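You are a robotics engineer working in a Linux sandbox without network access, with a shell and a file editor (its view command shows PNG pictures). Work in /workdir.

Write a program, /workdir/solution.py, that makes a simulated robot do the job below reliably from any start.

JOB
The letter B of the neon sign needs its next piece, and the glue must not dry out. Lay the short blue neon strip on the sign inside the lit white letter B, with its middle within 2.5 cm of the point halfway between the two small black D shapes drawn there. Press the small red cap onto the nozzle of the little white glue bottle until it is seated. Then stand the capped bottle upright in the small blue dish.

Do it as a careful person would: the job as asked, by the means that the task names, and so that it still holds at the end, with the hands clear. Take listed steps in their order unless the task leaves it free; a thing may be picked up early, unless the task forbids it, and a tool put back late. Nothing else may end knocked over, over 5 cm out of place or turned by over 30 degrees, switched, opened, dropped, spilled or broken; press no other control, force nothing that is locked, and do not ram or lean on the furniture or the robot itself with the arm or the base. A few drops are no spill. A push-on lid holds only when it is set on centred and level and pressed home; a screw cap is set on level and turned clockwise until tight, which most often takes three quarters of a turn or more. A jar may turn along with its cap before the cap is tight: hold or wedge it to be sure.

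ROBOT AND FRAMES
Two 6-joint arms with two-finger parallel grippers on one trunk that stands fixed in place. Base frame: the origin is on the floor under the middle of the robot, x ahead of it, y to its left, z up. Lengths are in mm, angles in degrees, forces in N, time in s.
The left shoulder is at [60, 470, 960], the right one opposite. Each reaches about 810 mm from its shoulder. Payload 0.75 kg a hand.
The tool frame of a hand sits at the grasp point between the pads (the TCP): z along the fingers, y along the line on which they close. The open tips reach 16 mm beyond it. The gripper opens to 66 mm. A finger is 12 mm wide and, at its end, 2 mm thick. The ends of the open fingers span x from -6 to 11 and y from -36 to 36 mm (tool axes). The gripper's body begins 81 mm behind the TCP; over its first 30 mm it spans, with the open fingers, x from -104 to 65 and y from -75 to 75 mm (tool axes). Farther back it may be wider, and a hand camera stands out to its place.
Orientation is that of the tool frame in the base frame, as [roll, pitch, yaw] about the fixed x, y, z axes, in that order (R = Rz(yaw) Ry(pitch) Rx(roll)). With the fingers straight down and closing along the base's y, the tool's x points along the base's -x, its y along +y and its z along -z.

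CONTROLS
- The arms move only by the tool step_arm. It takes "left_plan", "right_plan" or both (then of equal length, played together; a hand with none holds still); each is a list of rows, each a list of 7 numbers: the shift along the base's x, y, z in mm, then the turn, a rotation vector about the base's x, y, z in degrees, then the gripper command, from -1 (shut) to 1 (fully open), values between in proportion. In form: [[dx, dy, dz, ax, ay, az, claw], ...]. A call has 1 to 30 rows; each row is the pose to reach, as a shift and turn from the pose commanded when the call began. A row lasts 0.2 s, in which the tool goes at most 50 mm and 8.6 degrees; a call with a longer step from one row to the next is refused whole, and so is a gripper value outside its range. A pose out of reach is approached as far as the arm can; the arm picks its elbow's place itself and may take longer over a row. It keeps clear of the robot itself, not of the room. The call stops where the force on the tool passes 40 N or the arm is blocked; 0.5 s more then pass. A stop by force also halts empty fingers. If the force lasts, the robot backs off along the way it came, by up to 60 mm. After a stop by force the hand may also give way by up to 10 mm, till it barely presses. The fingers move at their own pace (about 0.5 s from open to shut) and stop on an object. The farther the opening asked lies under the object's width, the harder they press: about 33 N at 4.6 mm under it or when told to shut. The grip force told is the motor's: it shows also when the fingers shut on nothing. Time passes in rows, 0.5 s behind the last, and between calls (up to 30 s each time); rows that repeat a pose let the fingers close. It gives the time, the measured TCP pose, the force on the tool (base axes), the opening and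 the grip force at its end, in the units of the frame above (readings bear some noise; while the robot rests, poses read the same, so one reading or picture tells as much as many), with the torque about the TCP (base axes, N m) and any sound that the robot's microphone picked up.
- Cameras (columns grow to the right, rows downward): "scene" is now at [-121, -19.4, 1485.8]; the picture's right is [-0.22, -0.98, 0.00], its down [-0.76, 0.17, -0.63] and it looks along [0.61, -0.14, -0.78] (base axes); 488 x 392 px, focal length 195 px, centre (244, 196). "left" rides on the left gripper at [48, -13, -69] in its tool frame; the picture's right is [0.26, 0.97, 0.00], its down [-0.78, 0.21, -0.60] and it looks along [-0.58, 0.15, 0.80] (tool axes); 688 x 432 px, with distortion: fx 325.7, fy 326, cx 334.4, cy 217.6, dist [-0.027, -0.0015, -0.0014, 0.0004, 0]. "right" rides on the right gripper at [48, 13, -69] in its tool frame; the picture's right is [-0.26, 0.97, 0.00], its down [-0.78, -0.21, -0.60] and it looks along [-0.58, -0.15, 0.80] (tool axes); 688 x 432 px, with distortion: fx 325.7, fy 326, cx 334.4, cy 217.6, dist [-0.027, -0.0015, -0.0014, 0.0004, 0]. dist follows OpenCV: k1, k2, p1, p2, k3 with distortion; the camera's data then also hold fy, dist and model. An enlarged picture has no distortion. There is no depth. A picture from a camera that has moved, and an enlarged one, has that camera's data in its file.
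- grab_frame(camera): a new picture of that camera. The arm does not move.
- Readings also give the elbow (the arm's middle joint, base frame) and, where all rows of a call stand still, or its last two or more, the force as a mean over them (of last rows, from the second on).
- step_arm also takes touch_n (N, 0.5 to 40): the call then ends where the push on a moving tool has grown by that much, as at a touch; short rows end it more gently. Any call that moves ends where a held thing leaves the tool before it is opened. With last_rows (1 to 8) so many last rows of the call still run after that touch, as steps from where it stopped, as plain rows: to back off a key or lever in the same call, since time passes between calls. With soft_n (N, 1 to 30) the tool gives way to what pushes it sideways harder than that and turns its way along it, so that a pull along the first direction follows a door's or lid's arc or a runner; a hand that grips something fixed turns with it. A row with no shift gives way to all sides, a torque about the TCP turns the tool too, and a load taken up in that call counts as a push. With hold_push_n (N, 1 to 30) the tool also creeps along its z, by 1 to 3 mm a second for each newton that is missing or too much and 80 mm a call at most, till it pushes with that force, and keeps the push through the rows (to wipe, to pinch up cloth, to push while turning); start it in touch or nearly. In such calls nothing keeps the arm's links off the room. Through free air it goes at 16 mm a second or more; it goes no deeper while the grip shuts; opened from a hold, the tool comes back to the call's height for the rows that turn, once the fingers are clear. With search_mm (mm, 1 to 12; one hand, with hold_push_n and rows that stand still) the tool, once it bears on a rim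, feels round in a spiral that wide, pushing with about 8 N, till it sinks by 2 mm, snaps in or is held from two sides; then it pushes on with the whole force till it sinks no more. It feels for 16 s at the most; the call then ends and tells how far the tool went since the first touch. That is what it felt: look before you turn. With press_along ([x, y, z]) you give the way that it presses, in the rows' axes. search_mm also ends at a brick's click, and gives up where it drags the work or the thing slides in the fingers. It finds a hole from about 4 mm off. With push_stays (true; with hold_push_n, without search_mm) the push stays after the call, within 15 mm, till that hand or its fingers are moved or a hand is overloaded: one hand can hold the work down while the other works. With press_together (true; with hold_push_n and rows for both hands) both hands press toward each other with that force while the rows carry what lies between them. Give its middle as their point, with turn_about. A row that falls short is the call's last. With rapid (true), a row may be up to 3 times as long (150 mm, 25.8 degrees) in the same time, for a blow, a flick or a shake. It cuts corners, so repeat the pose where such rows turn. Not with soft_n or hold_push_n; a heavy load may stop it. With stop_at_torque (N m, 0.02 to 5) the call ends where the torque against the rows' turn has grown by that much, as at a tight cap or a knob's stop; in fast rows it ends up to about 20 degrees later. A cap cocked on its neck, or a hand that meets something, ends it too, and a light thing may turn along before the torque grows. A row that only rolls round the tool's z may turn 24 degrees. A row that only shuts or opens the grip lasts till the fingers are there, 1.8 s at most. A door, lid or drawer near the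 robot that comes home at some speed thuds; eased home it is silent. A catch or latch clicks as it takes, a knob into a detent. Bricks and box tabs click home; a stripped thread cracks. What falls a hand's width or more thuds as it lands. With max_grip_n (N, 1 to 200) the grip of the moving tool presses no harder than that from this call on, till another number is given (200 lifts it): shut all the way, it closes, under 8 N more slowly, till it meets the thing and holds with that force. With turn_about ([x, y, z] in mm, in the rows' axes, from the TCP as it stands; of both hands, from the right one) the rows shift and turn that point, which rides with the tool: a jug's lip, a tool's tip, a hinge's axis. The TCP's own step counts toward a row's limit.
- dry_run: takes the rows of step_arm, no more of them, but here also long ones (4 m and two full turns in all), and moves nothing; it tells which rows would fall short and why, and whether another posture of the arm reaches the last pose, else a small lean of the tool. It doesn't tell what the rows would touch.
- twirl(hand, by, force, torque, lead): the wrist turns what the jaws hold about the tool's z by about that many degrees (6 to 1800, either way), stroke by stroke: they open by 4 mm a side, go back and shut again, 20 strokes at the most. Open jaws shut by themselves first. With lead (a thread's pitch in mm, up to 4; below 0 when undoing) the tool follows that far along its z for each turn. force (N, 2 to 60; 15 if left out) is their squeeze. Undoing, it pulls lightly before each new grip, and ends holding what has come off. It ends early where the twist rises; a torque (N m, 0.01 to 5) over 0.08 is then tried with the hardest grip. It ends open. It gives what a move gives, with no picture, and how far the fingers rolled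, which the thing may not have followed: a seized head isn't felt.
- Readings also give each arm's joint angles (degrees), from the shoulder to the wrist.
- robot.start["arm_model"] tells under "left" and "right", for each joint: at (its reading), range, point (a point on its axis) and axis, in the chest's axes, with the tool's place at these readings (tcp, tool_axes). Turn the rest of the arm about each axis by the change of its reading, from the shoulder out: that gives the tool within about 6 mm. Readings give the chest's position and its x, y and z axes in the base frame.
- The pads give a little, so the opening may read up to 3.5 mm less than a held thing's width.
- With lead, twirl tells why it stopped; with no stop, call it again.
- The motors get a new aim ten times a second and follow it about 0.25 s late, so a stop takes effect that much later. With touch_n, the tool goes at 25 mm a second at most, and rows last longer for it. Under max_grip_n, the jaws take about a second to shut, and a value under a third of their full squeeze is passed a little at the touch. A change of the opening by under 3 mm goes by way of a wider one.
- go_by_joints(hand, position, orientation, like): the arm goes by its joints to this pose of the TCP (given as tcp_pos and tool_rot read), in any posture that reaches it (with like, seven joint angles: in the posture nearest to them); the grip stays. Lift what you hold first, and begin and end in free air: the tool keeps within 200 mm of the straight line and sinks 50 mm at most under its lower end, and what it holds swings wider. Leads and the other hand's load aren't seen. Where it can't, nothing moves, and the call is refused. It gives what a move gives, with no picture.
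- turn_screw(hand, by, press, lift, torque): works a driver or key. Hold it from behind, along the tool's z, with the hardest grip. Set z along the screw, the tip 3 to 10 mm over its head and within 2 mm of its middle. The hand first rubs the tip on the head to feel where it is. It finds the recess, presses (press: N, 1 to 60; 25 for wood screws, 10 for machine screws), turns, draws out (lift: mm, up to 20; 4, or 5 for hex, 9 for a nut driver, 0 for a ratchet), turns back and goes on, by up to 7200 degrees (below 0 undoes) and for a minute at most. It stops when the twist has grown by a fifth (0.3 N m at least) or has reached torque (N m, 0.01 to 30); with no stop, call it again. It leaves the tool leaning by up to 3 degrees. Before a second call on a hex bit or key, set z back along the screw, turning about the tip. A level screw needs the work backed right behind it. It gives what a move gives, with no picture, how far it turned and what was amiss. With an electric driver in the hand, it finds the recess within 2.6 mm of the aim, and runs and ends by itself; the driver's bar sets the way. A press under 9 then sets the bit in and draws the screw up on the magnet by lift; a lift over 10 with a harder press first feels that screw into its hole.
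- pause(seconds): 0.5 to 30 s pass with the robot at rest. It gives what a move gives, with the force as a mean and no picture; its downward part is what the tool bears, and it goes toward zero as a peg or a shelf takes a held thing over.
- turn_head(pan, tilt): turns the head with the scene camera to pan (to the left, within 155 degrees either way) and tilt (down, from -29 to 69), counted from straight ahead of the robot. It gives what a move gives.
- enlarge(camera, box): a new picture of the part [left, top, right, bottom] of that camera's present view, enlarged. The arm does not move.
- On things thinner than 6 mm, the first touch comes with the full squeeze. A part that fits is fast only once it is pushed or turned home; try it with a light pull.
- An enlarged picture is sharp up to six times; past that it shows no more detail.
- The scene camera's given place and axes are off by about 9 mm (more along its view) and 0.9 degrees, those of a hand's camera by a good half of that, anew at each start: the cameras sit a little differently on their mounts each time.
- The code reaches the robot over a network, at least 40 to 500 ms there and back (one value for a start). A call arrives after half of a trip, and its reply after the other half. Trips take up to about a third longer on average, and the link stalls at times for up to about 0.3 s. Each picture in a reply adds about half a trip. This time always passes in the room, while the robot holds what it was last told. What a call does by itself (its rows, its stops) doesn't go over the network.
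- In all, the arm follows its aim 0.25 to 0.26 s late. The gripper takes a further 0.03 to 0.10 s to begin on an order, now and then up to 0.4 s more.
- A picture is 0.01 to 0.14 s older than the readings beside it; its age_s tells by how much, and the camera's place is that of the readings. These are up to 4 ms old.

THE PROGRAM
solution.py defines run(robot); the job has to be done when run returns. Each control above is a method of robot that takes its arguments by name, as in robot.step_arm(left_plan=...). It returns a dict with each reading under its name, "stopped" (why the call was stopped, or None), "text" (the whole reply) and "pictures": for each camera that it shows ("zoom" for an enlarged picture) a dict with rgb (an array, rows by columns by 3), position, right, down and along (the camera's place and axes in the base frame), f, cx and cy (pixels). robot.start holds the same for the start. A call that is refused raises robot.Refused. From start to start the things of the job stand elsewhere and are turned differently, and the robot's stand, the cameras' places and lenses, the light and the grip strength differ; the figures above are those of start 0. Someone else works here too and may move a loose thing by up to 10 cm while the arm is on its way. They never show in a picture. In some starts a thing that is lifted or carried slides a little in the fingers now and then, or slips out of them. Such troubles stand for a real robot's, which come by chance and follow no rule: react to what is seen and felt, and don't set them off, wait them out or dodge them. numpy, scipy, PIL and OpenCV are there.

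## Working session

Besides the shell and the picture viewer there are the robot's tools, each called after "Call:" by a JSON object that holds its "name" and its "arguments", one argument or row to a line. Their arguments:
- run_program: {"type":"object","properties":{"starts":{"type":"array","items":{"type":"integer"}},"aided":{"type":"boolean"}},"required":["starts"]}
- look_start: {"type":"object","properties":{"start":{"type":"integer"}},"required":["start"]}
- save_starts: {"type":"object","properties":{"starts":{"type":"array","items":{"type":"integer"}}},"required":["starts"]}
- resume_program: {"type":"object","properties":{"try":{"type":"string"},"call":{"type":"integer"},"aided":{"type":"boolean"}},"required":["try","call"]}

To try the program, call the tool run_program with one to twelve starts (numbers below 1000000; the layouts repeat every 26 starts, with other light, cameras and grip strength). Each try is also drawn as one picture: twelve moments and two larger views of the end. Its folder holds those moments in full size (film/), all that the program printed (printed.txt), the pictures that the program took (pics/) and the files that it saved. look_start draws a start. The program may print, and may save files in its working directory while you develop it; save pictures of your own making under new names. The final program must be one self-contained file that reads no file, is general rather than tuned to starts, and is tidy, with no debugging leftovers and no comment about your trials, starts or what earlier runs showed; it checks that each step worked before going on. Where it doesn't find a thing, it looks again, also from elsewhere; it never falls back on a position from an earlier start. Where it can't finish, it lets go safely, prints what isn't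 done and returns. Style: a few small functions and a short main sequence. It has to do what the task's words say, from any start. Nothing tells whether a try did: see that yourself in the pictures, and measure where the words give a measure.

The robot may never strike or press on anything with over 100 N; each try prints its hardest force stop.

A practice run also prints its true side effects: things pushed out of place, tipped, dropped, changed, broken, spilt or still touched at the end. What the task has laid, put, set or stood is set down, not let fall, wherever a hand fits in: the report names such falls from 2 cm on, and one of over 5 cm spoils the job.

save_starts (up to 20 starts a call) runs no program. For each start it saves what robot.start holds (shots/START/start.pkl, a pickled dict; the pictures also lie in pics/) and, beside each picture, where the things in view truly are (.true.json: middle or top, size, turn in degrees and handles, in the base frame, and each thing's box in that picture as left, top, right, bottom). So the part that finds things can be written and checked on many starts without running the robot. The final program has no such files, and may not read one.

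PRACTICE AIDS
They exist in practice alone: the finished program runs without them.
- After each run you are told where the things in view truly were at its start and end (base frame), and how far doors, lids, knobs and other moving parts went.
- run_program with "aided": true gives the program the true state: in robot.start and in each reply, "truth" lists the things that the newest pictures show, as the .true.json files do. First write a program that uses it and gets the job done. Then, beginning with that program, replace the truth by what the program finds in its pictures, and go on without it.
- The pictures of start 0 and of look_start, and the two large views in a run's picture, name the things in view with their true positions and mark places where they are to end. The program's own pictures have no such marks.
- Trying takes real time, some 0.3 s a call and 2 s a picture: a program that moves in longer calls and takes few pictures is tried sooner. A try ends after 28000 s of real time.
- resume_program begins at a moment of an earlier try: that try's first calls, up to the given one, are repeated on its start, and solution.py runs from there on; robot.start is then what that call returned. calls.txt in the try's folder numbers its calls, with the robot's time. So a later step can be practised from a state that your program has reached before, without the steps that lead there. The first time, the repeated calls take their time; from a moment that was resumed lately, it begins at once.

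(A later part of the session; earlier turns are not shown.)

View /workdir/v/a.png

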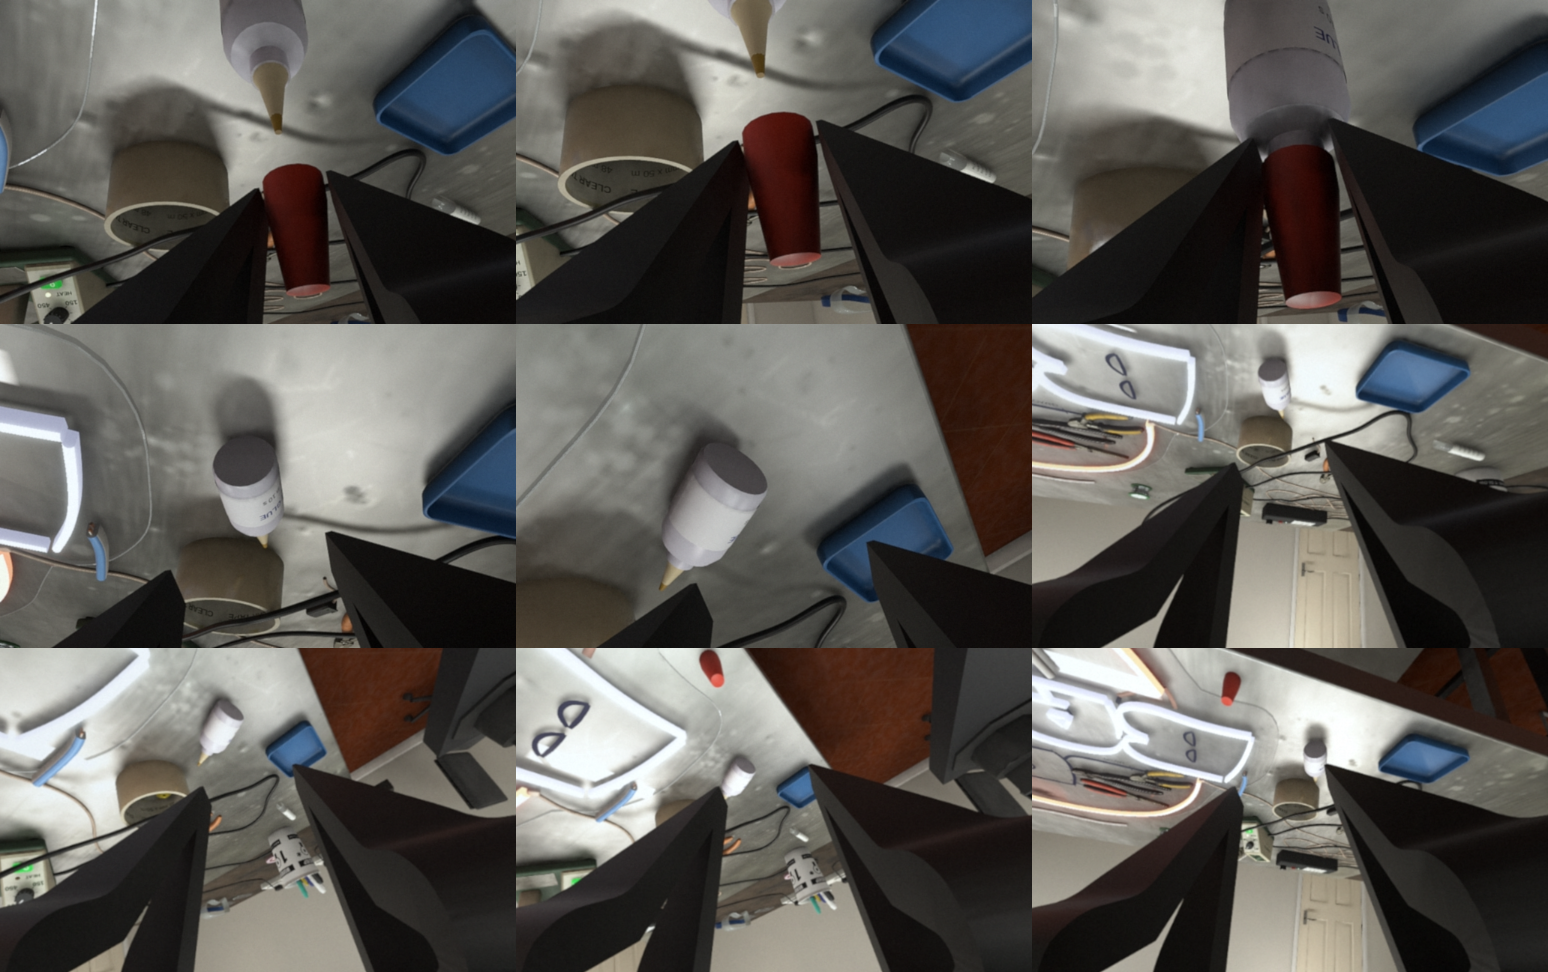

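```bash
cd /workdir && wc -l src/*.py && cat src/a_geom.py src/b_arm.py
```

```text
  136 src/a_geom.py
  195 src/b_arm.py
   81 src/c_cal.py
  213 src/d_see.py
   85 src/dev.py
  152 src/e_plan.py
  241 src/f_shop.py
  152 src/g_job.py
   23 src/x1.py
   62 src/x2.py
    8 src/x3.py
    1 src/x4.py
   19 src/x5.py
   21 src/x6.py
   22 src/x7.py
   25 src/x8.py
   20 src/x9.py
 1456 total
"""Lay the neon strip in the letter B, cap the glue bottle and stand it in the dish.

Poses are 4x4 matrices in the base frame; lengths are in mm.
"""
import copy
import itertools
from collections import namedtuple
from dataclasses import dataclass

import cv2
import numpy as np
from scipy.optimize import least_squares, minimize
from scipy.spatial.transform import Rotation

UP = np.array([0.0, 0.0, 1.0])
BENCH = 850.0                               # its height, roughly; things are measured where they are
OPEN = 66.0                                 # the widest opening of the fingers
PLAY = 10.0                                 # between a finger and a thing that it is about to take
JOINTS = [0, 1, 3, 4, 5, 6]                 # the readings that belong to real joints


class Trouble(Exception):
    """A step that cannot be finished."""


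class Setback(Trouble):
    """Something went wrong, but the step can be begun again."""


# ---------------------------------------------------------------- geometry

def unit(v):
    return v / np.linalg.norm(v, axis=-1, keepdims=True)


def turn(vector):
    """Rotation matrix of a rotation vector in degrees."""
    return cv2.Rodrigues(np.radians(np.asarray(vector, float)))[0]


def turn_of(matrix):
    return Rotation.from_matrix(matrix).as_rotvec(degrees=True)


def pose_of(position, rotation):
    pose = np.eye(4)
    pose[:3, :3], pose[:3, 3] = rotation, position
    return pose


def shifted(pose, by):
    return pose_of(pose[:3, 3] + by, pose[:3, :3])


def carried(pose, points):
    return points @ pose[:3, :3].T + pose[:3, 3]


def gap(start, end):
    """Shift and turn that lead from one pose to another."""
    return np.r_[end[:3, 3] - start[:3, 3], turn_of(end[:3, :3] @ start[:3, :3].T)]


def advanced(pose, step):
    return pose_of(pose[:3, 3] + step[:3], turn(step[3:]) @ pose[:3, :3])


def bearing(direction):
    return np.degrees(np.arctan2(direction[1], direction[0]))


def spun(angle):
    return pose_of([0, 0, 0], turn(angle * UP))


def leaning(heading, pitch=0.0, roll=0.0):
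    """Tool axes with the fingers down, leaning toward the heading and to its left."""
    return turn([0, 0, heading]) @ turn([0, -pitch, 0]) @ turn([roll, 0, 0]) @ np.diag([-1.0, 1.0, -1.0])


class Chain:
    """Kinematics of one arm; joint angles are in degrees."""

    def __init__(self, start, side):
        model = start["arm_model"][side]
        chest = pose_of(start["chest position"], np.transpose(start["chest axes"]))
        self.zero = np.array(model["at"])[JOINTS]
        self.limits = np.array(model["range"])[JOINTS].T
        self.axes = unit(np.array(model["axis"])[JOINTS]) @ chest[:3, :3].T
        self.points = carried(chest, np.array(model["point"])[JOINTS])
        axes = Rotation.from_matrix(np.transpose(model["tool_axes"])).as_matrix()
        self.tool = chest @ pose_of(model["tcp"], axes)
        self.shoulder = self.points[1]
        self.hand_length = np.linalg.norm(self.tool[:3, 3] - self.points[4])
        self.length = np.linalg.norm(np.diff(self.points[[1, 2, 4]], axis=0), axis=1).sum()

    def forward(self, angles, jacobian=False):
        link, axes, points = np.eye(4), [], []
        for axis, point, angle in zip(self.axes, self.points, angles - self.zero):
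            axes.append(link[:3, :3] @ axis)
            points.append(carried(link, point))
            rotation = turn(axis * angle)
            link = link @ pose_of(point - rotation @ point, rotation)
        pose = link @ self.tool
        if not jacobian:
            return pose
        return pose, np.c_[np.radians(np.cross(axes, pose[:3, 3] - points)), axes].T

    def inverse(self, pose, near):
        angles = np.array(near, float)
        for _ in range(25):
            reached, jacobian = self.forward(angles, jacobian=True)
            step = np.linalg.solve(jacobian.T @ jacobian + 1e-4 * np.eye(6), jacobian.T @ gap(reached, pose))
            angles = np.clip(angles + step * min(1, 25 / (np.abs(step).max() + 1e-9)), *self.limits)
            if np.abs(step).max() < 0.01:
                break
        return angles

    def solve(self, pose):
        """Joint angles for a pose, well inside their ranges and with the wrist bent, or None."""
        waist = bearing(self.reach(pose)) * self.axes[0, 2]
        for roll in (0, 130, -130):
            angles = self.inverse(pose, [waist, 25, 75, 0, 60, roll])
            if (np.abs(gap(self.forward(angles), pose)).max() < 0.5 and angles[4] > 10 and abs(angles[3]) < 110
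                    and np.all(np.abs(angles - self.limits) > 10)):
                return angles
        return None

    def reach(self, poses):
        """From the shoulder to the wrist."""
        return poses[..., :3, 3] - self.hand_length * poses[..., :3, 2] - self.shoulder

    def drawn_in(self, pose):
        """The pose, brought nearer to the shoulder if the arm would be stretched."""
        reach = self.reach(pose)
        return shifted(pose, -max(0, np.linalg.norm(reach) + 25 - self.length) * unit(reach * [1, 1, 0]))


# ---------------------------------------------------------------- pictures

class View:
    """An undistorted picture, with the arm's joint angles when it was taken."""

    def __init__(self, picture, arm):
        self.arm, self.angles = arm, arm.read_angles()
        axes = Rotation.from_matrix(np.c_[picture["right"], picture["down"], picture["along"]])
        self.in_hand = np.linalg.inv(arm.forward(self.angles)) @ pose_of(picture["position"], axes.as_matrix())
        self.f = picture["f"]
        self.lens = np.array([[self.f, 0, picture["cx"]], [0, picture.get("fy", self.f), picture["cy"]], [0, 0, 1]])
        self.rgb = np.ascontiguousarray(picture["rgb"][..., :3])
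        if "dist" in picture:
            self.rgb = cv2.undistort(self.rgb, self.lens, np.array(picture["dist"], float))
        self.maps = {}
        self.place()

    def place(self):
        """Set the camera's pose from the arm's present calibration."""
        errors = self.arm.errors
        self.tool = self.arm.forward(self.angles + errors[:6])
        self.pose = self.tool @ pose_of(errors[6:9], turn(errors[9:])) @ self.in_hand

    def pixels(self, points):
        local = (points - self.pose[:3, 3]) @ self.pose[:3, :3] @ self.lens.T
        return local[..., :2] / np.maximum(local[..., 2:], 1.0)

    def local_rays(self, pixels):
        return unit(np.c_[pixels, np.ones(len(pixels))] @ np.linalg.inv(self.lens).T)


# ---------------------------------------------------------------- arms

class Arm(Chain):
    """One arm, moved in true poses: its joint errors and its joints' dead bands are made up for."""

    DEAD_BAND = np.array([0.17, 1.1, 0.55, 0.22, 0.33, 0.25])       # half widths
    STIFFNESS = np.array([43, 265, 227, 10.4, 37, 10.4])            # N m per radian

    def __init__(self, robot, side):
        super().__init__(robot.start, side)
        self.robot, self.side, self.reply = robot, side, robot.start
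        self.sign = 1 if side == "left" else -1
        self.errors = np.zeros(12)          # joint offsets, then the camera mount's shift and turn
        self.tint = np.ones(3, np.float32)  # the camera's colour cast
        self.wide = None                    # the last whole picture
        self.aim = self.read_angles()       # what the joints were last told
        self.lead = np.zeros(6)             # how far the aim runs ahead of the joints in free air
        self.band = np.zeros(6)             # where the joints stand in their dead bands
        self.opening = OPEN
        self.heard = ""
        self.load, self.held = None, None   # the thing in the fingers and its pose in the tool frame

    def reading(self, name):
        return self.reply[f"{self.side}_{name}"]

    def read_angles(self):
        axes = Rotation.from_euler("xyz", self.reading("tool_rot"), degrees=True).as_matrix()
        return self.inverse(pose_of(self.reading("tcp_pos"), axes), np.array(self.reading("joint angles"))[JOINTS])

    def angles(self):
        return self.read_angles() + self.errors[:6]

    def pose(self):
        return self.forward(self.angles())

    def joints_for(self, pose):
        angles = self.solve(pose)
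        return self.inverse(pose, self.angles()) if angles is None else angles

    def play(self, aims, **options):
        """Send joint aims as rows, few at a time when there is a load to watch; tell whether all of them ran."""
        rows, at_once = [self.aim], 30 if self.load is None else 4
        for aim in aims:
            step = gap(self.forward(rows[-1]), self.forward(aim))
            count = int(max(np.linalg.norm(step[:3]) / 40, np.linalg.norm(step[3:]) / 6.5)) + 1
            rows += list(np.linspace(rows[-1], aim, count + 1)[1:])
        for first in range(1, len(rows), at_once):
            base, batch, width = self.forward(self.aim), rows[first:first + at_once], self.reading("width")
            plan = [[*gap(base, self.forward(aim)).tolist(), 2 * self.opening / OPEN - 1] for aim in batch]
            self.reply = self.robot.step_arm(**{f"{self.side}_plan": plan}, **options)
            self.aim, self.heard = batch[-1], self.heard + str(self.reply.get("heard", ""))
            if self.reply["stopped"]:
                self.aim, self.lead, self.band = self.read_angles(), np.zeros(6), np.zeros(6)
            if self.load is not None:
                self.feel_load(width)
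            if self.reply["stopped"]:
                return False
        return True

    def feel_load(self, width_before):
        """Raises Setback if the fingers have closed further."""
        thing, width = self.load, self.reading("width")
        thing.pose = self.pose() @ self.held
        if width < 2:
            self.load, self.opening, thing.pose, thing.lost = None, OPEN, thing.spot(), True
            raise Setback(f"the {thing.name} slipped out of the fingers")
        if width < width_before - 3.5:
            raise Setback(f"the {thing.name} slid in the fingers")

    def follow(self, path, free=True):
        """Run through a list of true joint angles; `free` says that nothing will be touched."""
        last, aims = self.read_angles(), []
        for angles in np.array(path) - self.errors[:6]:
            band = np.clip(self.band + 4 * (angles - last), -self.DEAD_BAND, self.DEAD_BAND)
            self.lead, self.band, last = self.lead + band - self.band, band, angles
            aims.append(angles + self.lead)
        arrived = self.play(aims + aims[-1:])
        if free:
            self.lead = self.aim - self.read_angles()
        return arrived

    def swing(self, pose, pace=24.0):
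        """Go by the joints, through free air."""
        goal = self.joints_for(pose)
        for _ in range(3):
            start = self.angles()
            step = gap(self.forward(start), pose)
            rows = int(max(np.linalg.norm(step[:3]) / pace, np.abs(goal - start).max() / 5)) + 2
            if self.follow([start + (goal - start) * np.sin(phase) ** 2 for phase in np.linspace(0, np.pi / 2, rows + 1)[1:]]):
                return
        raise Trouble(f"the {self.side} arm is blocked")

    def glide(self, pose, pace=10.0, free=True):
        """Go in a straight line, by about `pace` mm a row."""
        angles, path = self.angles(), []
        start = self.forward(angles)
        step = gap(start, pose)
        rows = int(max(np.linalg.norm(step[:3]) / pace, np.linalg.norm(step[3:]) / 3.5)) + 1
        for share in np.linspace(0, 1, rows + 1)[1:]:
            angles = self.inverse(advanced(start, share * step), angles)
            path.append(angles)
        return self.follow(path, free)

    def come_down(self, pose, heights):
        """Come down over a pose by stages, each of which also corrects the place; tell whether the way was free."""
        for height in heights:
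            for _ in range(3):
                self.glide(shifted(pose, height * UP), pace=2.5 + height / 8)
                left = gap(pose, self.pose())
                if np.linalg.norm(left[:2]) < 1.5 + height / 8:
                    break
            if left[2] > height + 12:
                return False
        return True

    def sink(self, pose):
        """Sink until the tool is at the pose or rests on something; gives how far it is off the pose."""
        for depth in (2, 4, 7) if self.come_down(pose, (15, 6)) else ():
            self.glide(shifted(pose, -depth * UP), pace=2.5, free=False)
            if self.pose()[2, 3] < pose[2, 3] + 2:
                break
        self.ease()
        return gap(pose, self.pose())[:3]

    def push_down(self, pose, newtons):
        """Press down harder by so much, and correct the tool's place sideways."""
        tool, jacobian = self.forward(self.angles(), jacobian=True)
        give = np.degrees(np.degrees(jacobian[2]) / 1000 / self.STIFFNESS)
        aim = self.aim - newtons * give + 0.7 * np.linalg.solve(jacobian, gap(tool, pose) * [1, 1, 0, 1, 1, 1])
        return self.play([(self.aim + aim) / 2, aim, aim])

    def ease(self):
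        """Stop pressing: the joints' friction alone then holds the arm."""
        self.lead, self.band = self.lead - self.band / 2, self.band / 2
        aim = self.read_angles() + self.lead
        self.play([(self.aim + aim) / 2, aim])

    def grip(self, opening, **options):
        self.opening = opening
        self.play([self.aim] * 3, **options)

    def release(self):
        """Open the fingers a little and draw them up."""
        thing, self.load = self.load, None
        if thing.stands():
            thing.pose = pose_of(thing.pose[:3, 3], turn(bearing(thing.pose[:3, 0]) * UP))
        self.grip(thing.width + 1.6 * PLAY)
        self.glide(shifted(self.pose(), min(25, thing.height) * UP), pace=5)

    def look(self, points=None):
        """A picture from the hand's camera, enlarged around some points if they are given."""
        if points is None:
            self.wide = View(self.robot.grab_frame(camera=self.side)["pictures"][self.side], self)
            return self.wide
        eye = copy.copy(self.wide)
        eye.angles = self.read_angles()
        eye.place()
        pixels, size = eye.pixels(points), np.array(eye.rgb.shape[1::-1])
        share = np.clip(1.3 * np.max(np.ptp(pixels, axis=0) / size) + 0.12, 0.2, 1)
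        corner = np.clip((pixels.min(0) + pixels.max(0) - share * size) / 2, 0, (1 - share) * size)
        box = [int(edge) for edge in (*corner, *(corner + share * size))]
        return View(self.robot.enlarge(camera=self.side, box=box)["pictures"]["zoom"], self)
```

```bash
cd /workdir && cat src/g_job.py
```

```text
# ---------------------------------------------------------------- the job
# A step is run again and again until it returns True, which it does once it has seen that it is done.

def look_around(shop):
    """Calibrate the arms and find everything."""
    for arm in shop.arms:
        arm.swing(rest_pose(arm))
    views = shop.survey()
    calibrate(shop.arms, views)
    for arm in shop.arms:
        arm.tint = tint_of([view for view in views if view.arm is arm])
    for thing in shop.things:
        thing.find(views)
    shop.letter = find_letter(views)
    homes = [thing.middle() * [1, 1, 0] for thing in (shop.cap, shop.bottle, shop.dish) if not thing.lost]
    shop.spots = [(a + b) / 2 for a, b in itertools.combinations_with_replacement(homes, 2)]
    DEBUG('found', [(t.name, None if t.pose is None else t.pose[:3, 3]) for t in shop.things], shop.letter)
    return True


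def lay_strip(shop):
    strip = shop.strip
    if shop.letter is None:
        shop.letter = find_letter(shop.survey())
        raise Setback("the letter B cannot be found")

    def goals():
        return [(shop.letter @ spun(yaw), 6 * np.sin(np.radians(yaw)) ** 2) for yaw in range(0, 360, 5)]

    def laid():
        miss = strip.pose[:3, 3] - shop.letter[:3, 3]
        DEBUG('strip miss', miss)
        return np.linalg.norm(miss[:2]) < 13 and miss[2] < 8

    return shop.verify(laid, strip) or shop.put_down(shop.fetch(strip, goals), goals)


def press_home(arm, pose, pushes):
    """Go on to a pose and press there, harder and harder, until something snaps; gives the height that is left."""
    arm.glide(pose, pace=2, free=False)
    for _ in range(pushes):
        DEBUG('press', gap(pose, arm.pose()), arm.reading('ft_force'), arm.heard)
        if "snap" in arm.heard or arm.pose()[2, 3] < pose[2, 3] - 6 or not arm.push_down(pose, 3):
            break
    return arm.pose()[2, 3] - pose[2, 3]


def set_cap_on(shop):
    """Lower the cap over the nozzle and press it while it is held; tell whether it snapped home."""
    cap, bottle = shop.cap, shop.bottle

    def goals():
        return any_way_round(shifted(bottle.pose, SEATED * UP))

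    arm = shop.fetch(cap, goals, bottle)
    pose, arm.heard = shop.bring_over(arm, goals, bottle, 52), ""
    went_on = arm.come_down(pose, (41, 34, 27, 19, 12, 6)) and -6 < press_home(arm, pose, 4) < 12
    arm.ease()
    if not went_on and "snap" not in arm.heard:
        raise Setback("the cap missed the nozzle")
    arm.release()
    shop.measure(cap, arm)
    shop.seat = bottle.pose[:3, 3] + SEATED * UP
    miss = cap.pose[:3, 3] - shop.seat
    DEBUG('cap miss', miss, arm.heard)
    if "snap" not in arm.heard and (cap.lost or np.linalg.norm(miss) > 18):
        raise Setback("the cap is not on the nozzle")
    shop.things.remove(cap)                 # from here on it is a part of the bottle
    bottle.parts = bottle_parts(CAP_SHAPE + SEATED * UP, RED)
    bottle.pose, bottle.lost = shifted(bottle.pose, miss * [1, 1, 0]), cap.lost
    return "snap" in arm.heard


def press_cap_top(shop):
    """Press on the top of the cap with the fingers shut; tell whether it is seated."""
    cap, bottle, arm = shop.cap, shop.bottle, shop.arm_for(shop.bottle)
    shop.locate(bottle, arm)
    top = carried(bottle.pose, bottle.height * UP)
    poses = np.array([grasp_at(top, [2.5, 0, 16], pitch, bearing(top - arm.shoulder)) for pitch in range(0, 46, 3)])
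    pose = poses[strain(arm, poses, 0, shop.posts(bottle)).argmin()]
    shop.travel(arm, shifted(pose, 30 * UP))
    if not shop.confirm(bottle, arm):
        raise Setback("the glue bottle does not stay where it was seen")
    arm.grip(0)
    arm.heard = ""
    pressed = arm.come_down(pose, (18, 9)) and press_home(arm, pose, 6) > -6
    arm.ease()
    arm.glide(shifted(pose, 25 * UP), pace=5)
    arm.grip(OPEN)
    if "snap" in arm.heard:
        return True
    cap.pose = shifted(bottle.pose, SEATED * UP)
    shop.measure(cap, arm)
    return pressed and not cap.lost and cap.pose[2, 3] < shop.seat[2] + 1


def cap_bottle(shop):
    bottle = shop.bottle
    shop.search(bottle)
    if not bottle.stands():
        places = shop.places(bottle, bottle.spot())
        return shop.put_down(shop.fetch(bottle, lambda: places), lambda: places)
    return set_cap_on(shop) if shop.cap in shop.things else press_cap_top(shop)


def stand_bottle(shop):
    bottle, dish = shop.bottle, shop.dish

    def goals():
        return any_way_round(pose_of(dish.pose[:3, 3] + 4 * UP, np.eye(3)))

    def stood():
        miss = carried(np.linalg.inv(dish.pose), bottle.pose[:3, 3])
        DEBUG('bottle miss', miss)
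        return bottle.stands() and np.all(np.abs(miss) < [20, 12, 10])

    return shop.verify(stood, bottle, dish) or shop.put_down(shop.fetch(bottle, goals, dish), goals, dish)


def clear_hands(shop):
    shop.park()
    return True


def persist(step, shop, robot):
    """Run a step until it is done; gives what kept it from being done, or None."""
    reason = "it does not hold"
    for _ in range(10):
        try:
            shop.put_back()
            if step(shop):
                return None
        except Setback as setback:
            DEBUG('SETBACK', setback)
            reason = setback
        except (Trouble, robot.Refused) as trouble:
            DEBUG('TROUBLE', trouble)
            return trouble
    return reason


def run(robot):
    shop, troubles = Shop(robot), {}
    # Each step with the one that it needs; the strip is checked again at the end.
    for step, needed in ((look_around, None), (lay_strip, look_around), (cap_bottle, look_around),
                         (stand_bottle, cap_bottle), (lay_strip, look_around), (clear_hands, None)):
        troubles[step] = troubles.get(needed) or persist(step, shop, robot)
    for step, trouble in troubles.items():
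        if trouble:
            print(f"Not done: {step.__name__.replace('_', ' ')}: {trouble}")
```

```bash
cd /workdir && cat src/f_shop.py
```

```text
# ---------------------------------------------------------------- handling

class Shop:
    """The two arms and what is known of the things on the bench.

    `goals` is always a function that gives the poses at which a thing may end, each with a cost;
    they may depend on a `target` thing.
    """

    def __init__(self, robot):
        self.arms = [Arm(robot, side) for side in ("left", "right")]
        self.things = known_things()
        self.strip, self.cap, self.bottle, self.dish, _ = self.things
        self.letter = None
        self.seat = None            # where the cap's rim has to come on the bottle
        self.spots = []             # places where the bench is bare
        self.surveys = 0
        self.busy = None            # the arm that is over the bench
        self.origin = None          # where its load was taken from

    def posts(self, *apart):
        apart += tuple(arm.load for arm in self.arms)
        return [thing.post() for thing in self.things if not thing.lost and thing not in apart]

    def travel(self, arm, goal):
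        """Go to a pose in free air, over whatever is in the way."""
        if self.busy is not arm:
            self.park()
        self.busy, start = arm, arm.pose()
        lowest = np.clip(max(start[2, 3], goal[2, 3]), BENCH + 40, BENCH + 115)
        for level in np.arange(lowest, BENCH + 250, 15):
            first, last = (arm.drawn_in(shifted(end, max(0, level - end[2, 3]) * UP)) for end in (start, goal))
            path = [arm.forward(angles) for angles in np.linspace(arm.joints_for(first), arm.joints_for(last), 20)]
            if room_for(all_balls(arm), np.array(path), self.posts(), BENCH + 15).min() > 12:
                break
        if first[2, 3] > start[2, 3] + 8 and not any(arm.glide(first) for _ in range(3)):
            raise Setback(f"the {arm.side} hand cannot rise")
        arm.swing(last, pace=24 if arm.load is None else 10)
        if last[2, 3] > goal[2, 3] + 3:
            arm.glide(arm.drawn_in(goal))

    def park(self):
        if self.busy is not None:
            self.travel(self.busy, rest_pose(self.busy))
            self.busy = None

    def arm_for(self, thing):
        """The arm that is best placed to look at a thing."""
        return min(self.arms, key=lambda arm: np.linalg.norm(arm.shoulder - thing.middle())
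                   - 60 * (arm is self.busy) - 300 * (arm.load is not None))

    def survey(self):
        """Pictures of the whole bench from both hands, from other places each time."""
        views = []
        for arm in self.arms:
            for pose in survey_poses(arm, self.surveys):
                self.travel(arm, pose)
                views.append(arm.look())
        self.surveys += 1
        return views

    def look_near(self, thing):
        """Pictures of the bench around a thing's last place."""
        arm, middle, views = self.arm_for(thing), thing.middle(), []
        for nearer, side in ((0, -1), (0, 1), (90, 1), (90, -1)):
            point = middle - nearer * unit((middle - arm.shoulder) * [1, 1, 0])
            self.travel(arm, viewpoint(arm, point, side, 170, self.posts()))
            views.append(arm.look())
        return views

    def search(self, thing):
        """Find a thing that is lost: around its last place, then all over the bench."""
        views = []
        for wide in (thing.pose is None, True, True):
            if not thing.lost:
                return
            views += self.survey() if wide else self.look_near(thing)
            if thing.find(views):
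                self.measure(thing, self.arm_for(thing), [thing.spot() @ spun(yaw) @ rest for rest in thing.rests for yaw in (0, 90)])
        if thing.lost:
            raise Trouble(f"the {thing.name} cannot be found")

    def measure(self, thing, arm, guesses=()):
        """Look closely at a thing from two sides; it is lost if it is not about where it is thought or guessed to be."""
        views = []
        for side in (-1, 1):
            self.travel(arm, viewpoint(arm, thing.middle(), side, 65 + max(thing.radius, thing.height / 2), self.posts()))
            views.append(arm.look(thing.points()))
        pose = max((thing.fit(views, guess) for guess in (thing.pose, *guesses)), key=lambda pose: thing.likeness(views, pose).sum())
        DEBUG('measure', thing.name, arm.side, pose[:3, 3], 'shift', gap(thing.pose, pose), thing.likeness(views, pose), TRUE(thing, pose))
        thing.lost = thing.likeness(views, pose).mean() < max(thing.least, 0.25)
        if not thing.lost:
            thing.pose, thing.views = pose, views

    def locate(self, thing, arm):
        """Measure a thing, or search for it and begin the step again if it has gone elsewhere."""
        self.measure(thing, arm)
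        if thing.lost:
            self.search(thing)
            raise Setback(f"the {thing.name} does not stay where it was seen")

    def verify(self, test, *things):
        """Whether a test holds, first for where the things are taken to be, then after a close look."""
        if any(thing.lost for thing in things) or not test():
            return False
        for thing in things:
            self.locate(thing, self.arm_for(thing))
        return test()

    def confirm(self, thing, arm):
        """A last look from where the hand is; tell whether the thing is still in place."""
        view = arm.look(thing.points())
        for points, _ in arm.load.parts if arm.load else ():        # what the load hides tells nothing
            cv2.fillConvexPoly(view.rgb, np.int32(outline_of(view, carried(arm.load.pose, points))), 0)
        pose = thing.fit([*thing.views, view], thing.pose)
        here, elsewhere = (thing.covers([view], each)[..., 0].sum() for each in (pose, thing.fit([view], pose, ON_BENCH[:2])))
        DEBUG('confirm', thing.name, 'shift', gap(thing.pose, pose)[:3], thing.likeness([view], pose)[0], here / elsewhere, TRUE(thing, pose))
        if (thing.likeness([view], pose)[0] < thing.least / 2 or here < 0.72 * elsewhere
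                or np.linalg.norm(gap(thing.pose, pose)[:3]) > 5):
            # If it has been measured at the same place since the last doubt, this view misleads.
            before, thing.doubted = thing.doubted, thing.middle()
            return before is not None and np.linalg.norm(thing.middle() - before) < 3
        thing.pose = pose if thing is self.strip or not thing.stands() else pose_of(pose[:3, 3], thing.pose[:3, :3])
        return True

    def plan(self, arms, thing, goals, target, tries=200):
        under = [each for each in [target] if each and np.linalg.norm((each.middle() - thing.middle())[:2]) < each.radius]
        return best_grasp(arms, thing, goals(), self.posts(thing, *under), self.posts(thing, target), tries)

    def places(self, thing, pose):
        """Where there is room for a thing that rests as in the pose: there or at a bare spot, turned any way."""
        middle = carried(pose, UP * thing.height / 2) * [1, 1, 0]
        centred = shifted(pose, (BENCH - pose[2, 3]) * UP * (pose[2, 2] > 0.8) - middle)
        reach = np.linalg.norm(carried(centred, thing.shape())[:, :2], axis=1).max() + 10
        spots = [spot for spot in self.spots
                 if all(np.linalg.norm(spot[:2] - post[:2]) > post[2] + reach for post in self.posts(thing))]
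        return [(shifted(spun(yaw), spot) @ centred, np.linalg.norm(spot - middle) / 100)
                for spot in (middle, *spots) for yaw in range(0, 360, 30)]

    def stopovers(self, thing, goals, target):
        """Places from which a thing could be moved to its goals; one that is upside down is laid on its side."""
        present, stopovers = thing.pose, []
        for place, cost in self.places(thing, present if present[2, 2] > -0.8 else thing.spot() @ thing.rests[1]):
            thing.pose = place
            move = self.plan(self.arms, thing, goals, target, tries=15)
            stopovers.append((place, cost + move.cost if move else np.inf))
        thing.pose = present
        return stopovers

    def fetch(self, thing, goals, target=None):
        """Pick a thing up for its goals, by way of a stopover if no one grasp will do."""
        for each in filter(None, (target, thing)):
            self.search(each)
        if not self.plan(self.arms, thing, goals, target):
            stopovers = self.stopovers(thing, goals, target)
            self.put_down(self.take(thing, lambda: stopovers, None), lambda: stopovers)
        return self.take(thing, goals, target)

    def take(self, thing, goals, target):
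        move = self.plan(self.arms, thing, goals, target)
        if move:
            for each in filter(None, (target, thing)):
                self.locate(each, move.arm)
            move = self.plan([move.arm], thing, goals, target)
        if not move:
            raise Setback(f"there is no way to move the {thing.name}")
        arm, grasp = move.arm, move.grasp
        arm.opening = thing.width + 2 * PLAY
        self.travel(arm, shifted(thing.pose @ move.twist @ grasp, (20 + np.ptp(thing.points()[:, 2]) / 2) * UP))
        if not self.confirm(thing, arm):
            raise Setback(f"the {thing.name} does not stay where it was seen")
        self.origin = thing.pose @ move.twist
        for _ in range(3):
            off = arm.sink(self.origin @ grasp)
            DEBUG('down', off)
            if off[2] > 8:
                raise Setback(f"the fingers are stopped above the {thing.name}")
            if np.linalg.norm(off[:2]) < 2.5 and off[2] < 3.5:
                break
        arm.grip(0, max_grip_n=thing.squeeze)
        DEBUG('gripped', gap(self.origin @ grasp, arm.pose()), arm.reading('width'), arm.reading('grip_force'))
        if not -3.5 < arm.reading("width") - thing.width < 7:
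            arm.grip(thing.width + 2 * PLAY)
            thing.lost = True
            raise Setback(f"the fingers missed the {thing.name}")
        arm.load, arm.held = thing, np.linalg.inv(arm.pose()) @ self.origin
        arm.held[1, 3] -= carried(arm.held, grasp[:3, 3])[1]        # the closing fingers centre it
        return arm

    def check_load(self, arm):
        """See how far the load has slid in the fingers; they hide too much of the strip for that."""
        thing = arm.load
        if thing is self.strip:
            return
        depths = np.arange(0, 0.6 * thing.height, 12)
        view = arm.look(np.vstack([thing.points(), thing.points() - depths[-1] * UP]))
        slides = np.diag([1, 0.5, 1, 3, 2]) @ np.kron(np.eye(2), view.tool[:3, :3].T)[:5]
        poses = [thing.pose, *(thing.fit([view], shifted(thing.pose, -depth * UP), slides, doubt=1e-3) for depth in depths)]
        scores = [thing.likeness([view], pose)[0] - 0.003 * np.linalg.norm(gap(thing.pose, pose)) for pose in poses]
        DEBUG('in hand', thing.name, gap(thing.pose, poses[np.argmax(scores)]), np.array(scores), TRUE(thing, thing.pose), TRUE(thing, poses[np.argmax(scores)]))
        if max(scores) > thing.least / 2:
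            thing.pose = poses[np.argmax(scores)]
            arm.held = np.linalg.inv(arm.pose()) @ thing.pose

    def bring_over(self, arm, goals, target, height):
        """Carry the load to some height over a goal; gives the tool pose that puts it on the goal."""
        def tool_pose():
            grasp = np.linalg.inv(arm.held)
            cost, goal = best_goal(arm, arm.load, grasp, goals(), self.posts(target))
            if not np.isfinite(cost) or target and not target.stands():
                raise Setback(f"the {arm.load.name} cannot be brought to its place")
            return goal @ grasp

        for _ in range(3):
            self.travel(arm, shifted(tool_pose(), height * UP))
            if target is None or self.confirm(target, arm):
                self.check_load(arm)
                return tool_pose()
            self.measure(target, arm)
            self.search(target)
        raise Setback(f"the {target.name} does not stay where it was seen")

    def put_down(self, arm, goals, target=None):
        pose = shifted(self.bring_over(arm, goals, target, 30), -2 * UP)
        if arm.sink(pose)[2] > 12:
            raise Setback(f"the {arm.load.name} is stopped above its place")
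        DEBUG('set', gap(pose, arm.pose()))
        arm.release()

    def put_back(self):
        """Set down what is held, where it came from or as near as there is room."""
        for arm in self.arms:
            if arm.load is not None:
                self.check_load(arm)
                grasp = np.linalg.inv(arm.held)
                pose = best_goal(arm, arm.load, grasp, self.places(arm.load, self.origin), self.posts())[1] @ grasp
                self.travel(arm, shifted(pose, 30 * UP))
                arm.sink(pose)
                arm.release()
```

```bash
cd /workdir && cat src/c_cal.py src/d_see.py
```

```text
# ---------------------------------------------------------------- calibration

# x, y toward the arm's own side, z, heading toward the other side, pitch, roll
SURVEY = [(250, 190, 1070, 10, 0, 0), (290, 60, 1060, -10, 5, 10), (330, 230, 1025, 55, 10, 0),
          (400, 160, 1015, 70, 0, -12), (440, 190, 1030, 10, -5, 18), (490, 100, 1020, 30, 25, 0),
          (410, 40, 1020, 0, 18, 22), (330, 70, 1010, -30, 12, 15), (370, -10, 1040, 50, 25, 0),
          (280, 100, 1040, 80, 0, -12)]
ERROR_SPREAD = np.array([0.6, 0.5, 0.5, 2.5, 2, 2, 4, 4, 4, 0.35, 0.35, 0.35])


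def rest_pose(arm):
    return pose_of([235, arm.sign * 310, 1090], leaning(-arm.sign * 20))


def survey_poses(arm, variant):
    aside = 18 * np.sin(2 * variant)
    return [pose_of([x, arm.sign * (y + aside), z + abs(aside)], leaning(aside - arm.sign * heading, pitch, -arm.sign * roll))
            for x, y, z, heading, pitch, roll in SURVEY]


def features(views):
    """Rays and descriptors of the image features of one camera, its fingers left out."""
    greys = [cv2.cvtColor(view.rgb, cv2.COLOR_RGB2GRAY) for view in views]
    brightest = np.percentile(greys, 85, axis=0)
    free = cv2.erode(np.uint8(brightest > 0.35 * np.percentile(brightest, 90)), np.ones((11, 11)))
    for view, grey in zip(views, greys):
        keys, codes = cv2.SIFT_create(1200, contrastThreshold=0.012).detectAndCompute(grey, free)
        yield view.local_rays([key.pt for key in keys]), np.sqrt(codes / codes.sum(1, keepdims=True))


def matched_rays(first, second):
    likeness = first[1] @ second[1].T
    rows, best = np.arange(len(likeness)), likeness.argmax(1)
    mutual, top = likeness.argmax(0)[best] == rows, likeness[rows, best]
    likeness[rows, best] = 0
    keep = mutual & (1 - top < 0.64 * (1 - likeness.max(1)))
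    a, b = first[0][keep], second[0][best[keep]]
    if len(a) >= 15:
        _, agree = cv2.findEssentialMat(a[:, :2] / a[:, 2:], b[:, :2] / b[:, 2:], np.eye(3),
                                        cv2.USAC_MAGSAC, 0.999, 0.0037)
        if agree is not None and agree.sum() >= 12:
            return a[agree.ravel() > 0], b[agree.ravel() > 0]
    return a[:0], b[:0]


def calibrate(arms, views):
    """Fit joint offsets and camera mounts so that rays to the same feature meet, the lowest ones on the bench."""
    views = [[view for view in views if view.arm is arm] for arm in arms]
    found = [feature for own in views for feature in features(own)]
    views = sum(views, [])
    pairs = list(itertools.combinations(range(len(views)), 2))
    matches = [matched_rays(found[i], found[j]) for i, j in pairs]
    first, second = np.repeat(pairs, [len(a) for a, _ in matches], axis=0).T
    rays_a, rays_b = map(np.vstack, zip(*matches))

    def misses(scaled):
        """By how many pixels the rays miss each other, and the heights at which they pass."""
        for arm, errors in zip(arms, scaled.reshape(-1, 12)):
            arm.errors = errors * ERROR_SPREAD
        for view in views:
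            view.place()
        poses = np.array([view.pose for view in views])
        a = np.einsum("nij,nj->ni", poses[first, :3, :3], rays_a)
        b = np.einsum("nij,nj->ni", poses[second, :3, :3], rays_b)
        base, normal = poses[first, :3, 3] - poses[second, :3, 3], np.cross(a, b)
        across_a, across_b = np.cross(base, a), np.cross(base, b)
        return (views[0].f * (across_a * b).sum(1) / np.sqrt((across_a ** 2 + across_b ** 2).sum(1)),
                poses[first, 2, 3] - a[:, 2] * (across_b * normal).sum(1) / (normal ** 2).sum(1))

    def cost(scaled, width):
        miss, heights = misses(scaled)
        bench = np.percentile(heights, range(10, 31)).mean()
        return np.r_[np.sign(miss) * width * np.sqrt(np.log1p((miss / width) ** 2)), scaled * max(width, 1), 1.5 * (bench - BENCH)]

    scaled = np.zeros(12 * len(arms))
    for width in (20, 5, 1.5, 0.6):
        scaled = least_squares(cost, scaled, args=(width,), max_nfev=12).x
    if np.sum(np.abs(misses(scaled)[0]) < 1) < 300:
        raise Setback("the hand cameras could not be calibrated")


# ---------------------------------------------------------------- finding things

AREA = np.array([[240.0, -400.0], [760.0, 480.0]])      # the part of the bench that is searched
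CELL = 1.5
ON_BENCH = np.eye(6)[[0, 1, 2, 5]]                      # the ways in which a resting thing may be off

# A colour is the dimmest level at which it can be told, then half planes (a, b, c) in which
# a log(R/G) + b log(B/G) + c > 0.
RED = (20, (10, 0, -2.8), (6, 12, -0.95))
TAN = (45, (20, -20, -2.6), (-20, -20, 1.2))
LAVENDER = (55, (40, 40, -1.8), (0, -20, 4.5), (30, 0, 1.8), (-30, 0, 3.6))
PALE_BLUE = (55, (-12, 12, -2.6), (-20, 0, -1.4))
DEEP_BLUE = (20, (-10, 10, -3.2), (-20, 0, -2.0))


def tint_of(views):
    """The colour cast of a camera, from the grey parts of its pictures."""
    pixels = np.vstack([view.rgb[::4, ::4].reshape(-1, 3) for view in views]).astype(np.float32)
    level = pixels.mean(1)
    grey = (level > 70) & (pixels.max(1) < 240) & (np.ptp(pixels, axis=1) < 0.3 * level)
    return np.median(pixels[grey] / level[grey, None], axis=0)


def evidence(view, colours):
    """Per pixel, from -1 to 1, whether it has one of the colours; black ones (the fingers) tell nothing."""
    if colours not in view.maps:
        rgb = cv2.GaussianBlur(view.rgb / view.arm.tint, (0, 0), min(1.6, view.f / 450))
        logs, level, scores = np.log(rgb + 8), rgb.max(2), []
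        reddish, bluish = logs[..., 0] - logs[..., 1], logs[..., 2] - logs[..., 1]
        for dimmest, *planes in colours:
            score = np.clip(np.min([a * reddish + b * bluish + c for a, b, c in planes], axis=0), -1, 1)
            scores.append(score * np.clip(np.where(score > 0, (level - dimmest) / 15, (level - 50) / 30), 0, 1))
        view.maps[colours] = np.max(scores, axis=0)
    return view.maps[colours]


def from_above(views, pictures, height):
    """One-channel pictures laid on a level plane over the bench, zero where they do not show it."""
    x, y = np.meshgrid(*(np.arange(low, high, CELL) for low, high in AREA.T))
    plane = np.dstack([x, y, np.full_like(x, BENCH + height)])
    return np.array([cv2.remap(picture, view.pixels(plane).astype(np.float32), None, cv2.INTER_LINEAR)
                     for view, picture in zip(views, pictures)])


def patches(mask, lengths, widths):
    """Poses on the bench, x along their length, of the patches of a top view that have the given size."""
    for outline in cv2.findContours(np.uint8(mask), cv2.RETR_LIST, cv2.CHAIN_APPROX_NONE)[0]:
        middle, sides, angle = cv2.minAreaRect(outline)
        width, length = np.sort(sides) * CELL + CELL
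        if (cv2.contourArea(outline, oriented=True) <= 0
                and lengths[0] <= length <= lengths[1] and widths[0] <= width <= widths[1]):
            yield pose_of([*(AREA[0] + CELL * np.array(middle)), BENCH], turn([0, 0, angle + 90 * (sides[0] < sides[1])]))


def outline_of(view, points):
    return cv2.convexHull(np.clip(view.pixels(points), -2000, 3000).astype(np.float32))


def cover(view, points, colours):
    """Sum of the evidence inside the outline of some points, and its area, in which unseen parts count little."""
    outline = outline_of(view, points)
    left, top, width, height = cv2.boundingRect(outline)
    corner = np.maximum([left, top], 0)
    window = evidence(view, colours)[corner[1]:max(top + height + 1, 0), corner[0]:max(left + width + 1, 0)]
    area = cv2.contourArea(outline) / 4 + 1
    if not window.size:
        return 0.0, area
    inside = cv2.fillConvexPoly(np.zeros(window.shape, np.uint8), np.int32(16 * (outline - corner)), 1, shift=4)
    seen = cv2.countNonZero(inside)
    return (cv2.mean(window, inside)[0] - 0.1) * seen, area + 0.75 * seen


def lathe(*rings):
    angles = np.linspace(0, 2 * np.pi, 20, endpoint=False)
    return np.array([[radius * np.cos(angle), radius * np.sin(angle), z] for radius, z in rings for angle in angles])


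def on_its_side(middle, radius, tilt):
    """The two ways in which a round thing lies along x; `middle` is a height on its axis."""
    rotations = [turn([0, 0, yaw]) @ turn([0, tilt, 0]) for yaw in (0, 180)]
    return [pose_of(radius * UP - middle * rotation[:, 2], rotation) for rotation in rotations]


@dataclass(eq=False)
class Thing:
    """A rigid thing; its origin is the middle of its base."""

    name: str
    parts: list                 # the points and the colours of each convex part
    radius: float
    height: float
    levels: tuple               # the heights at which a top view is searched for its first part,
    lengths: tuple              # and the size of its patch there
    widths: tuple
    least: float                # the likeness that counts as a find
    rests: tuple = (np.eye(4),)
    width: float = 0.0          # between the fingers
    squeeze: float = 0.0        # N
    grasps: object = None       # gives the ways to hold it
    pose: np.ndarray = None     # where it was last seen or felt
    lost: bool = True           # whether it has to be searched for
    views: tuple = ()           # the close views that its pose comes from
    doubted: np.ndarray = None  # where it was thought to be when a look last failed to confirm that

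    def shape(self):
        return np.vstack([points for points, _ in self.parts])

    def points(self):
        return carried(self.pose, self.shape())

    def middle(self):
        return carried(self.pose, UP * self.height / 2)

    def spot(self):
        """The pose on the bench under its middle."""
        return pose_of([*self.middle()[:2], BENCH], np.eye(3))

    def stands(self):
        return self.pose[2, 2] > 0.8

    def lies(self):
        return abs(self.pose[2, 2]) <= 0.8

    def post(self):
        """An upright cylinder around it: x, y, radius and top."""
        radius, height = (self.height / 2 + 5, 2 * self.radius) if self.lies() else (self.radius, self.height)
        return [*self.middle()[:2], radius, self.middle()[2] + height / 2]

    def covers(self, views, pose):
        return np.array([[cover(view, carried(pose, points), colours) for points, colours in self.parts]
                         for view in views])

    def likeness(self, views, pose):
        """From -1 to 1 for each view: how well its worst part stands out there from what lies around it."""
        contrasts = []
        for points, colours in self.parts:
            wider = points + 3 * unit((points - points.mean(0)) / np.ptp(points, axis=0) ** 2)
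            inner, outer = (np.array([cover(view, carried(pose, shape), colours) for view in views]).T
                            for shape in (points, wider))
            inside, around = inner[0] / inner[1], (outer[0] - inner[0]) / (outer[1] - inner[1] + 1)
            contrasts.append(np.minimum(inside, (inside - around) / 2 + 0.2))
        return np.min(contrasts, axis=0)

    def fit(self, views, pose, freedoms=ON_BENCH, within=0.1, doubt=1e-5):
        """The pose near the given one at which the thing's outlines best cover its colours."""
        areas = self.covers(views, pose)[..., 1]

        def cost(steps):
            return -np.mean(self.covers(views, advanced(pose, steps @ freedoms))[..., 0] / areas) + doubt * steps @ steps

        steps = np.zeros(len(freedoms))
        for size in (5, 1.5) if within < 0.5 else (5,):
            simplex = steps + size * np.eye(len(steps) + 1, len(steps), -1)
            steps = minimize(cost, steps, method="Nelder-Mead",
                             options=dict(initial_simplex=simplex, xatol=within, fatol=1, maxfev=250)).x
        return advanced(pose, steps @ freedoms)

    def guesses(self, views):
        """Patches of the thing's colour and size on which the views agree, each with the views that show it."""
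        size = int(0.7 * self.widths[0] / CELL) | 1
        disc = cv2.getStructuringElement(cv2.MORPH_ELLIPSE, (size, size))
        found = []
        for level in self.levels:
            seen = from_above(views, [evidence(view, self.parts[0][1][:1]) for view in views], level)
            for agreement in (0.1, 0.45, 0.75):
                mask = np.uint8(seen.sum(0) > agreement * np.abs(seen).sum(0) + 0.5)
                for patch in patches(cv2.morphologyEx(mask, cv2.MORPH_OPEN, disc), self.lengths, self.widths):
                    if all(np.linalg.norm(patch[:3, 3] - other) > 8 for other in found):
                        found.append(patch[:3, 3])
                        column, row = np.maximum(np.int32((patch[:2, 3] - AREA[0]) / CELL) - 6, 0)
                        shown = np.abs(seen[:, row:row + 13, column:column + 13]).mean((1, 2)) > 0.4
                        near = sorted(itertools.compress(views, shown), key=lambda view: np.linalg.norm(gap(view.pose, patch)[:3]))
                        yield shifted(patch, (level - self.levels[0]) * UP), near[:6]

    def find(self, views):
        """Look for the thing all over the bench, rather near its last place; tell whether it was found."""
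        best, last = 0.0, self.pose
        for patch, near in self.guesses(views):
            for rest in self.rests if len(near) > 1 else ():
                pose = self.fit(near, patch @ rest, within=0.7)
                score = np.percentile(self.likeness(near, pose), 60) - 0.02 * abs(pose[2, 3] - BENCH - rest[2, 3])
                if last is None:
                    score -= 0.3 * (pose[2, 2] < 0.8)
                else:
                    score -= 0.002 * max(0, np.linalg.norm(pose[:2, 3] - last[:2, 3]) - 130)
                DEBUG(self.name, patch[:2, 3], pose[:3, 3], pose[2, 2], score, len(near))
                if score > max(best, self.least):
                    best, self.pose, self.lost = score, pose, False
        return best > 0


def find_letter(views):
    """The pose halfway between the two D shapes, x along their row, or None."""
    greys = [view.rgb.mean(2, dtype=np.float32) for view in views]
    seen = np.ma.masked_less(from_above(views, greys, 4), 48)
    grey = np.ma.median(seen, axis=0).filled(0)
    ground = cv2.morphologyEx(grey, cv2.MORPH_CLOSE, np.ones((7, 7)))
    lit = from_above(views, [view.rgb.min(2).astype(np.float32) for view in views], 12)
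    lit = np.ma.median(np.ma.masked_less(lit, 48), axis=0).filled(0) > 215
    rays = np.array([np.outer(np.arange(25, 115) / CELL, turn([0, 0, angle])[:2, 0]) for angle in range(0, 360, 10)])
    best, letter = 0.6, None
    for darkness in (0.85, 0.75, 0.65):
        for first, second in itertools.combinations(patches(grey < darkness * ground, (20, 38), (9, 22)), 2):
            row, middle = second[:3, 3] - first[:3, 3], (first[:3, 3] + second[:3, 3]) / 2
            if 28 < np.linalg.norm(row) < 52 and min(abs(unit(row) @ shape[:3, 0]) for shape in (first, second)) > 0.85:
                around = np.float32((middle[:2] - AREA[0]) / CELL + rays)
                enclosed = cv2.remap(np.uint8(lit), around, None, cv2.INTER_NEAREST).max(1).mean()
                DEBUG('D', darkness, middle, np.linalg.norm(row), enclosed)
                if enclosed > best:
                    best, letter = enclosed, pose_of(middle + 4 * UP, turn(UP * bearing(row)))
    return letter
```

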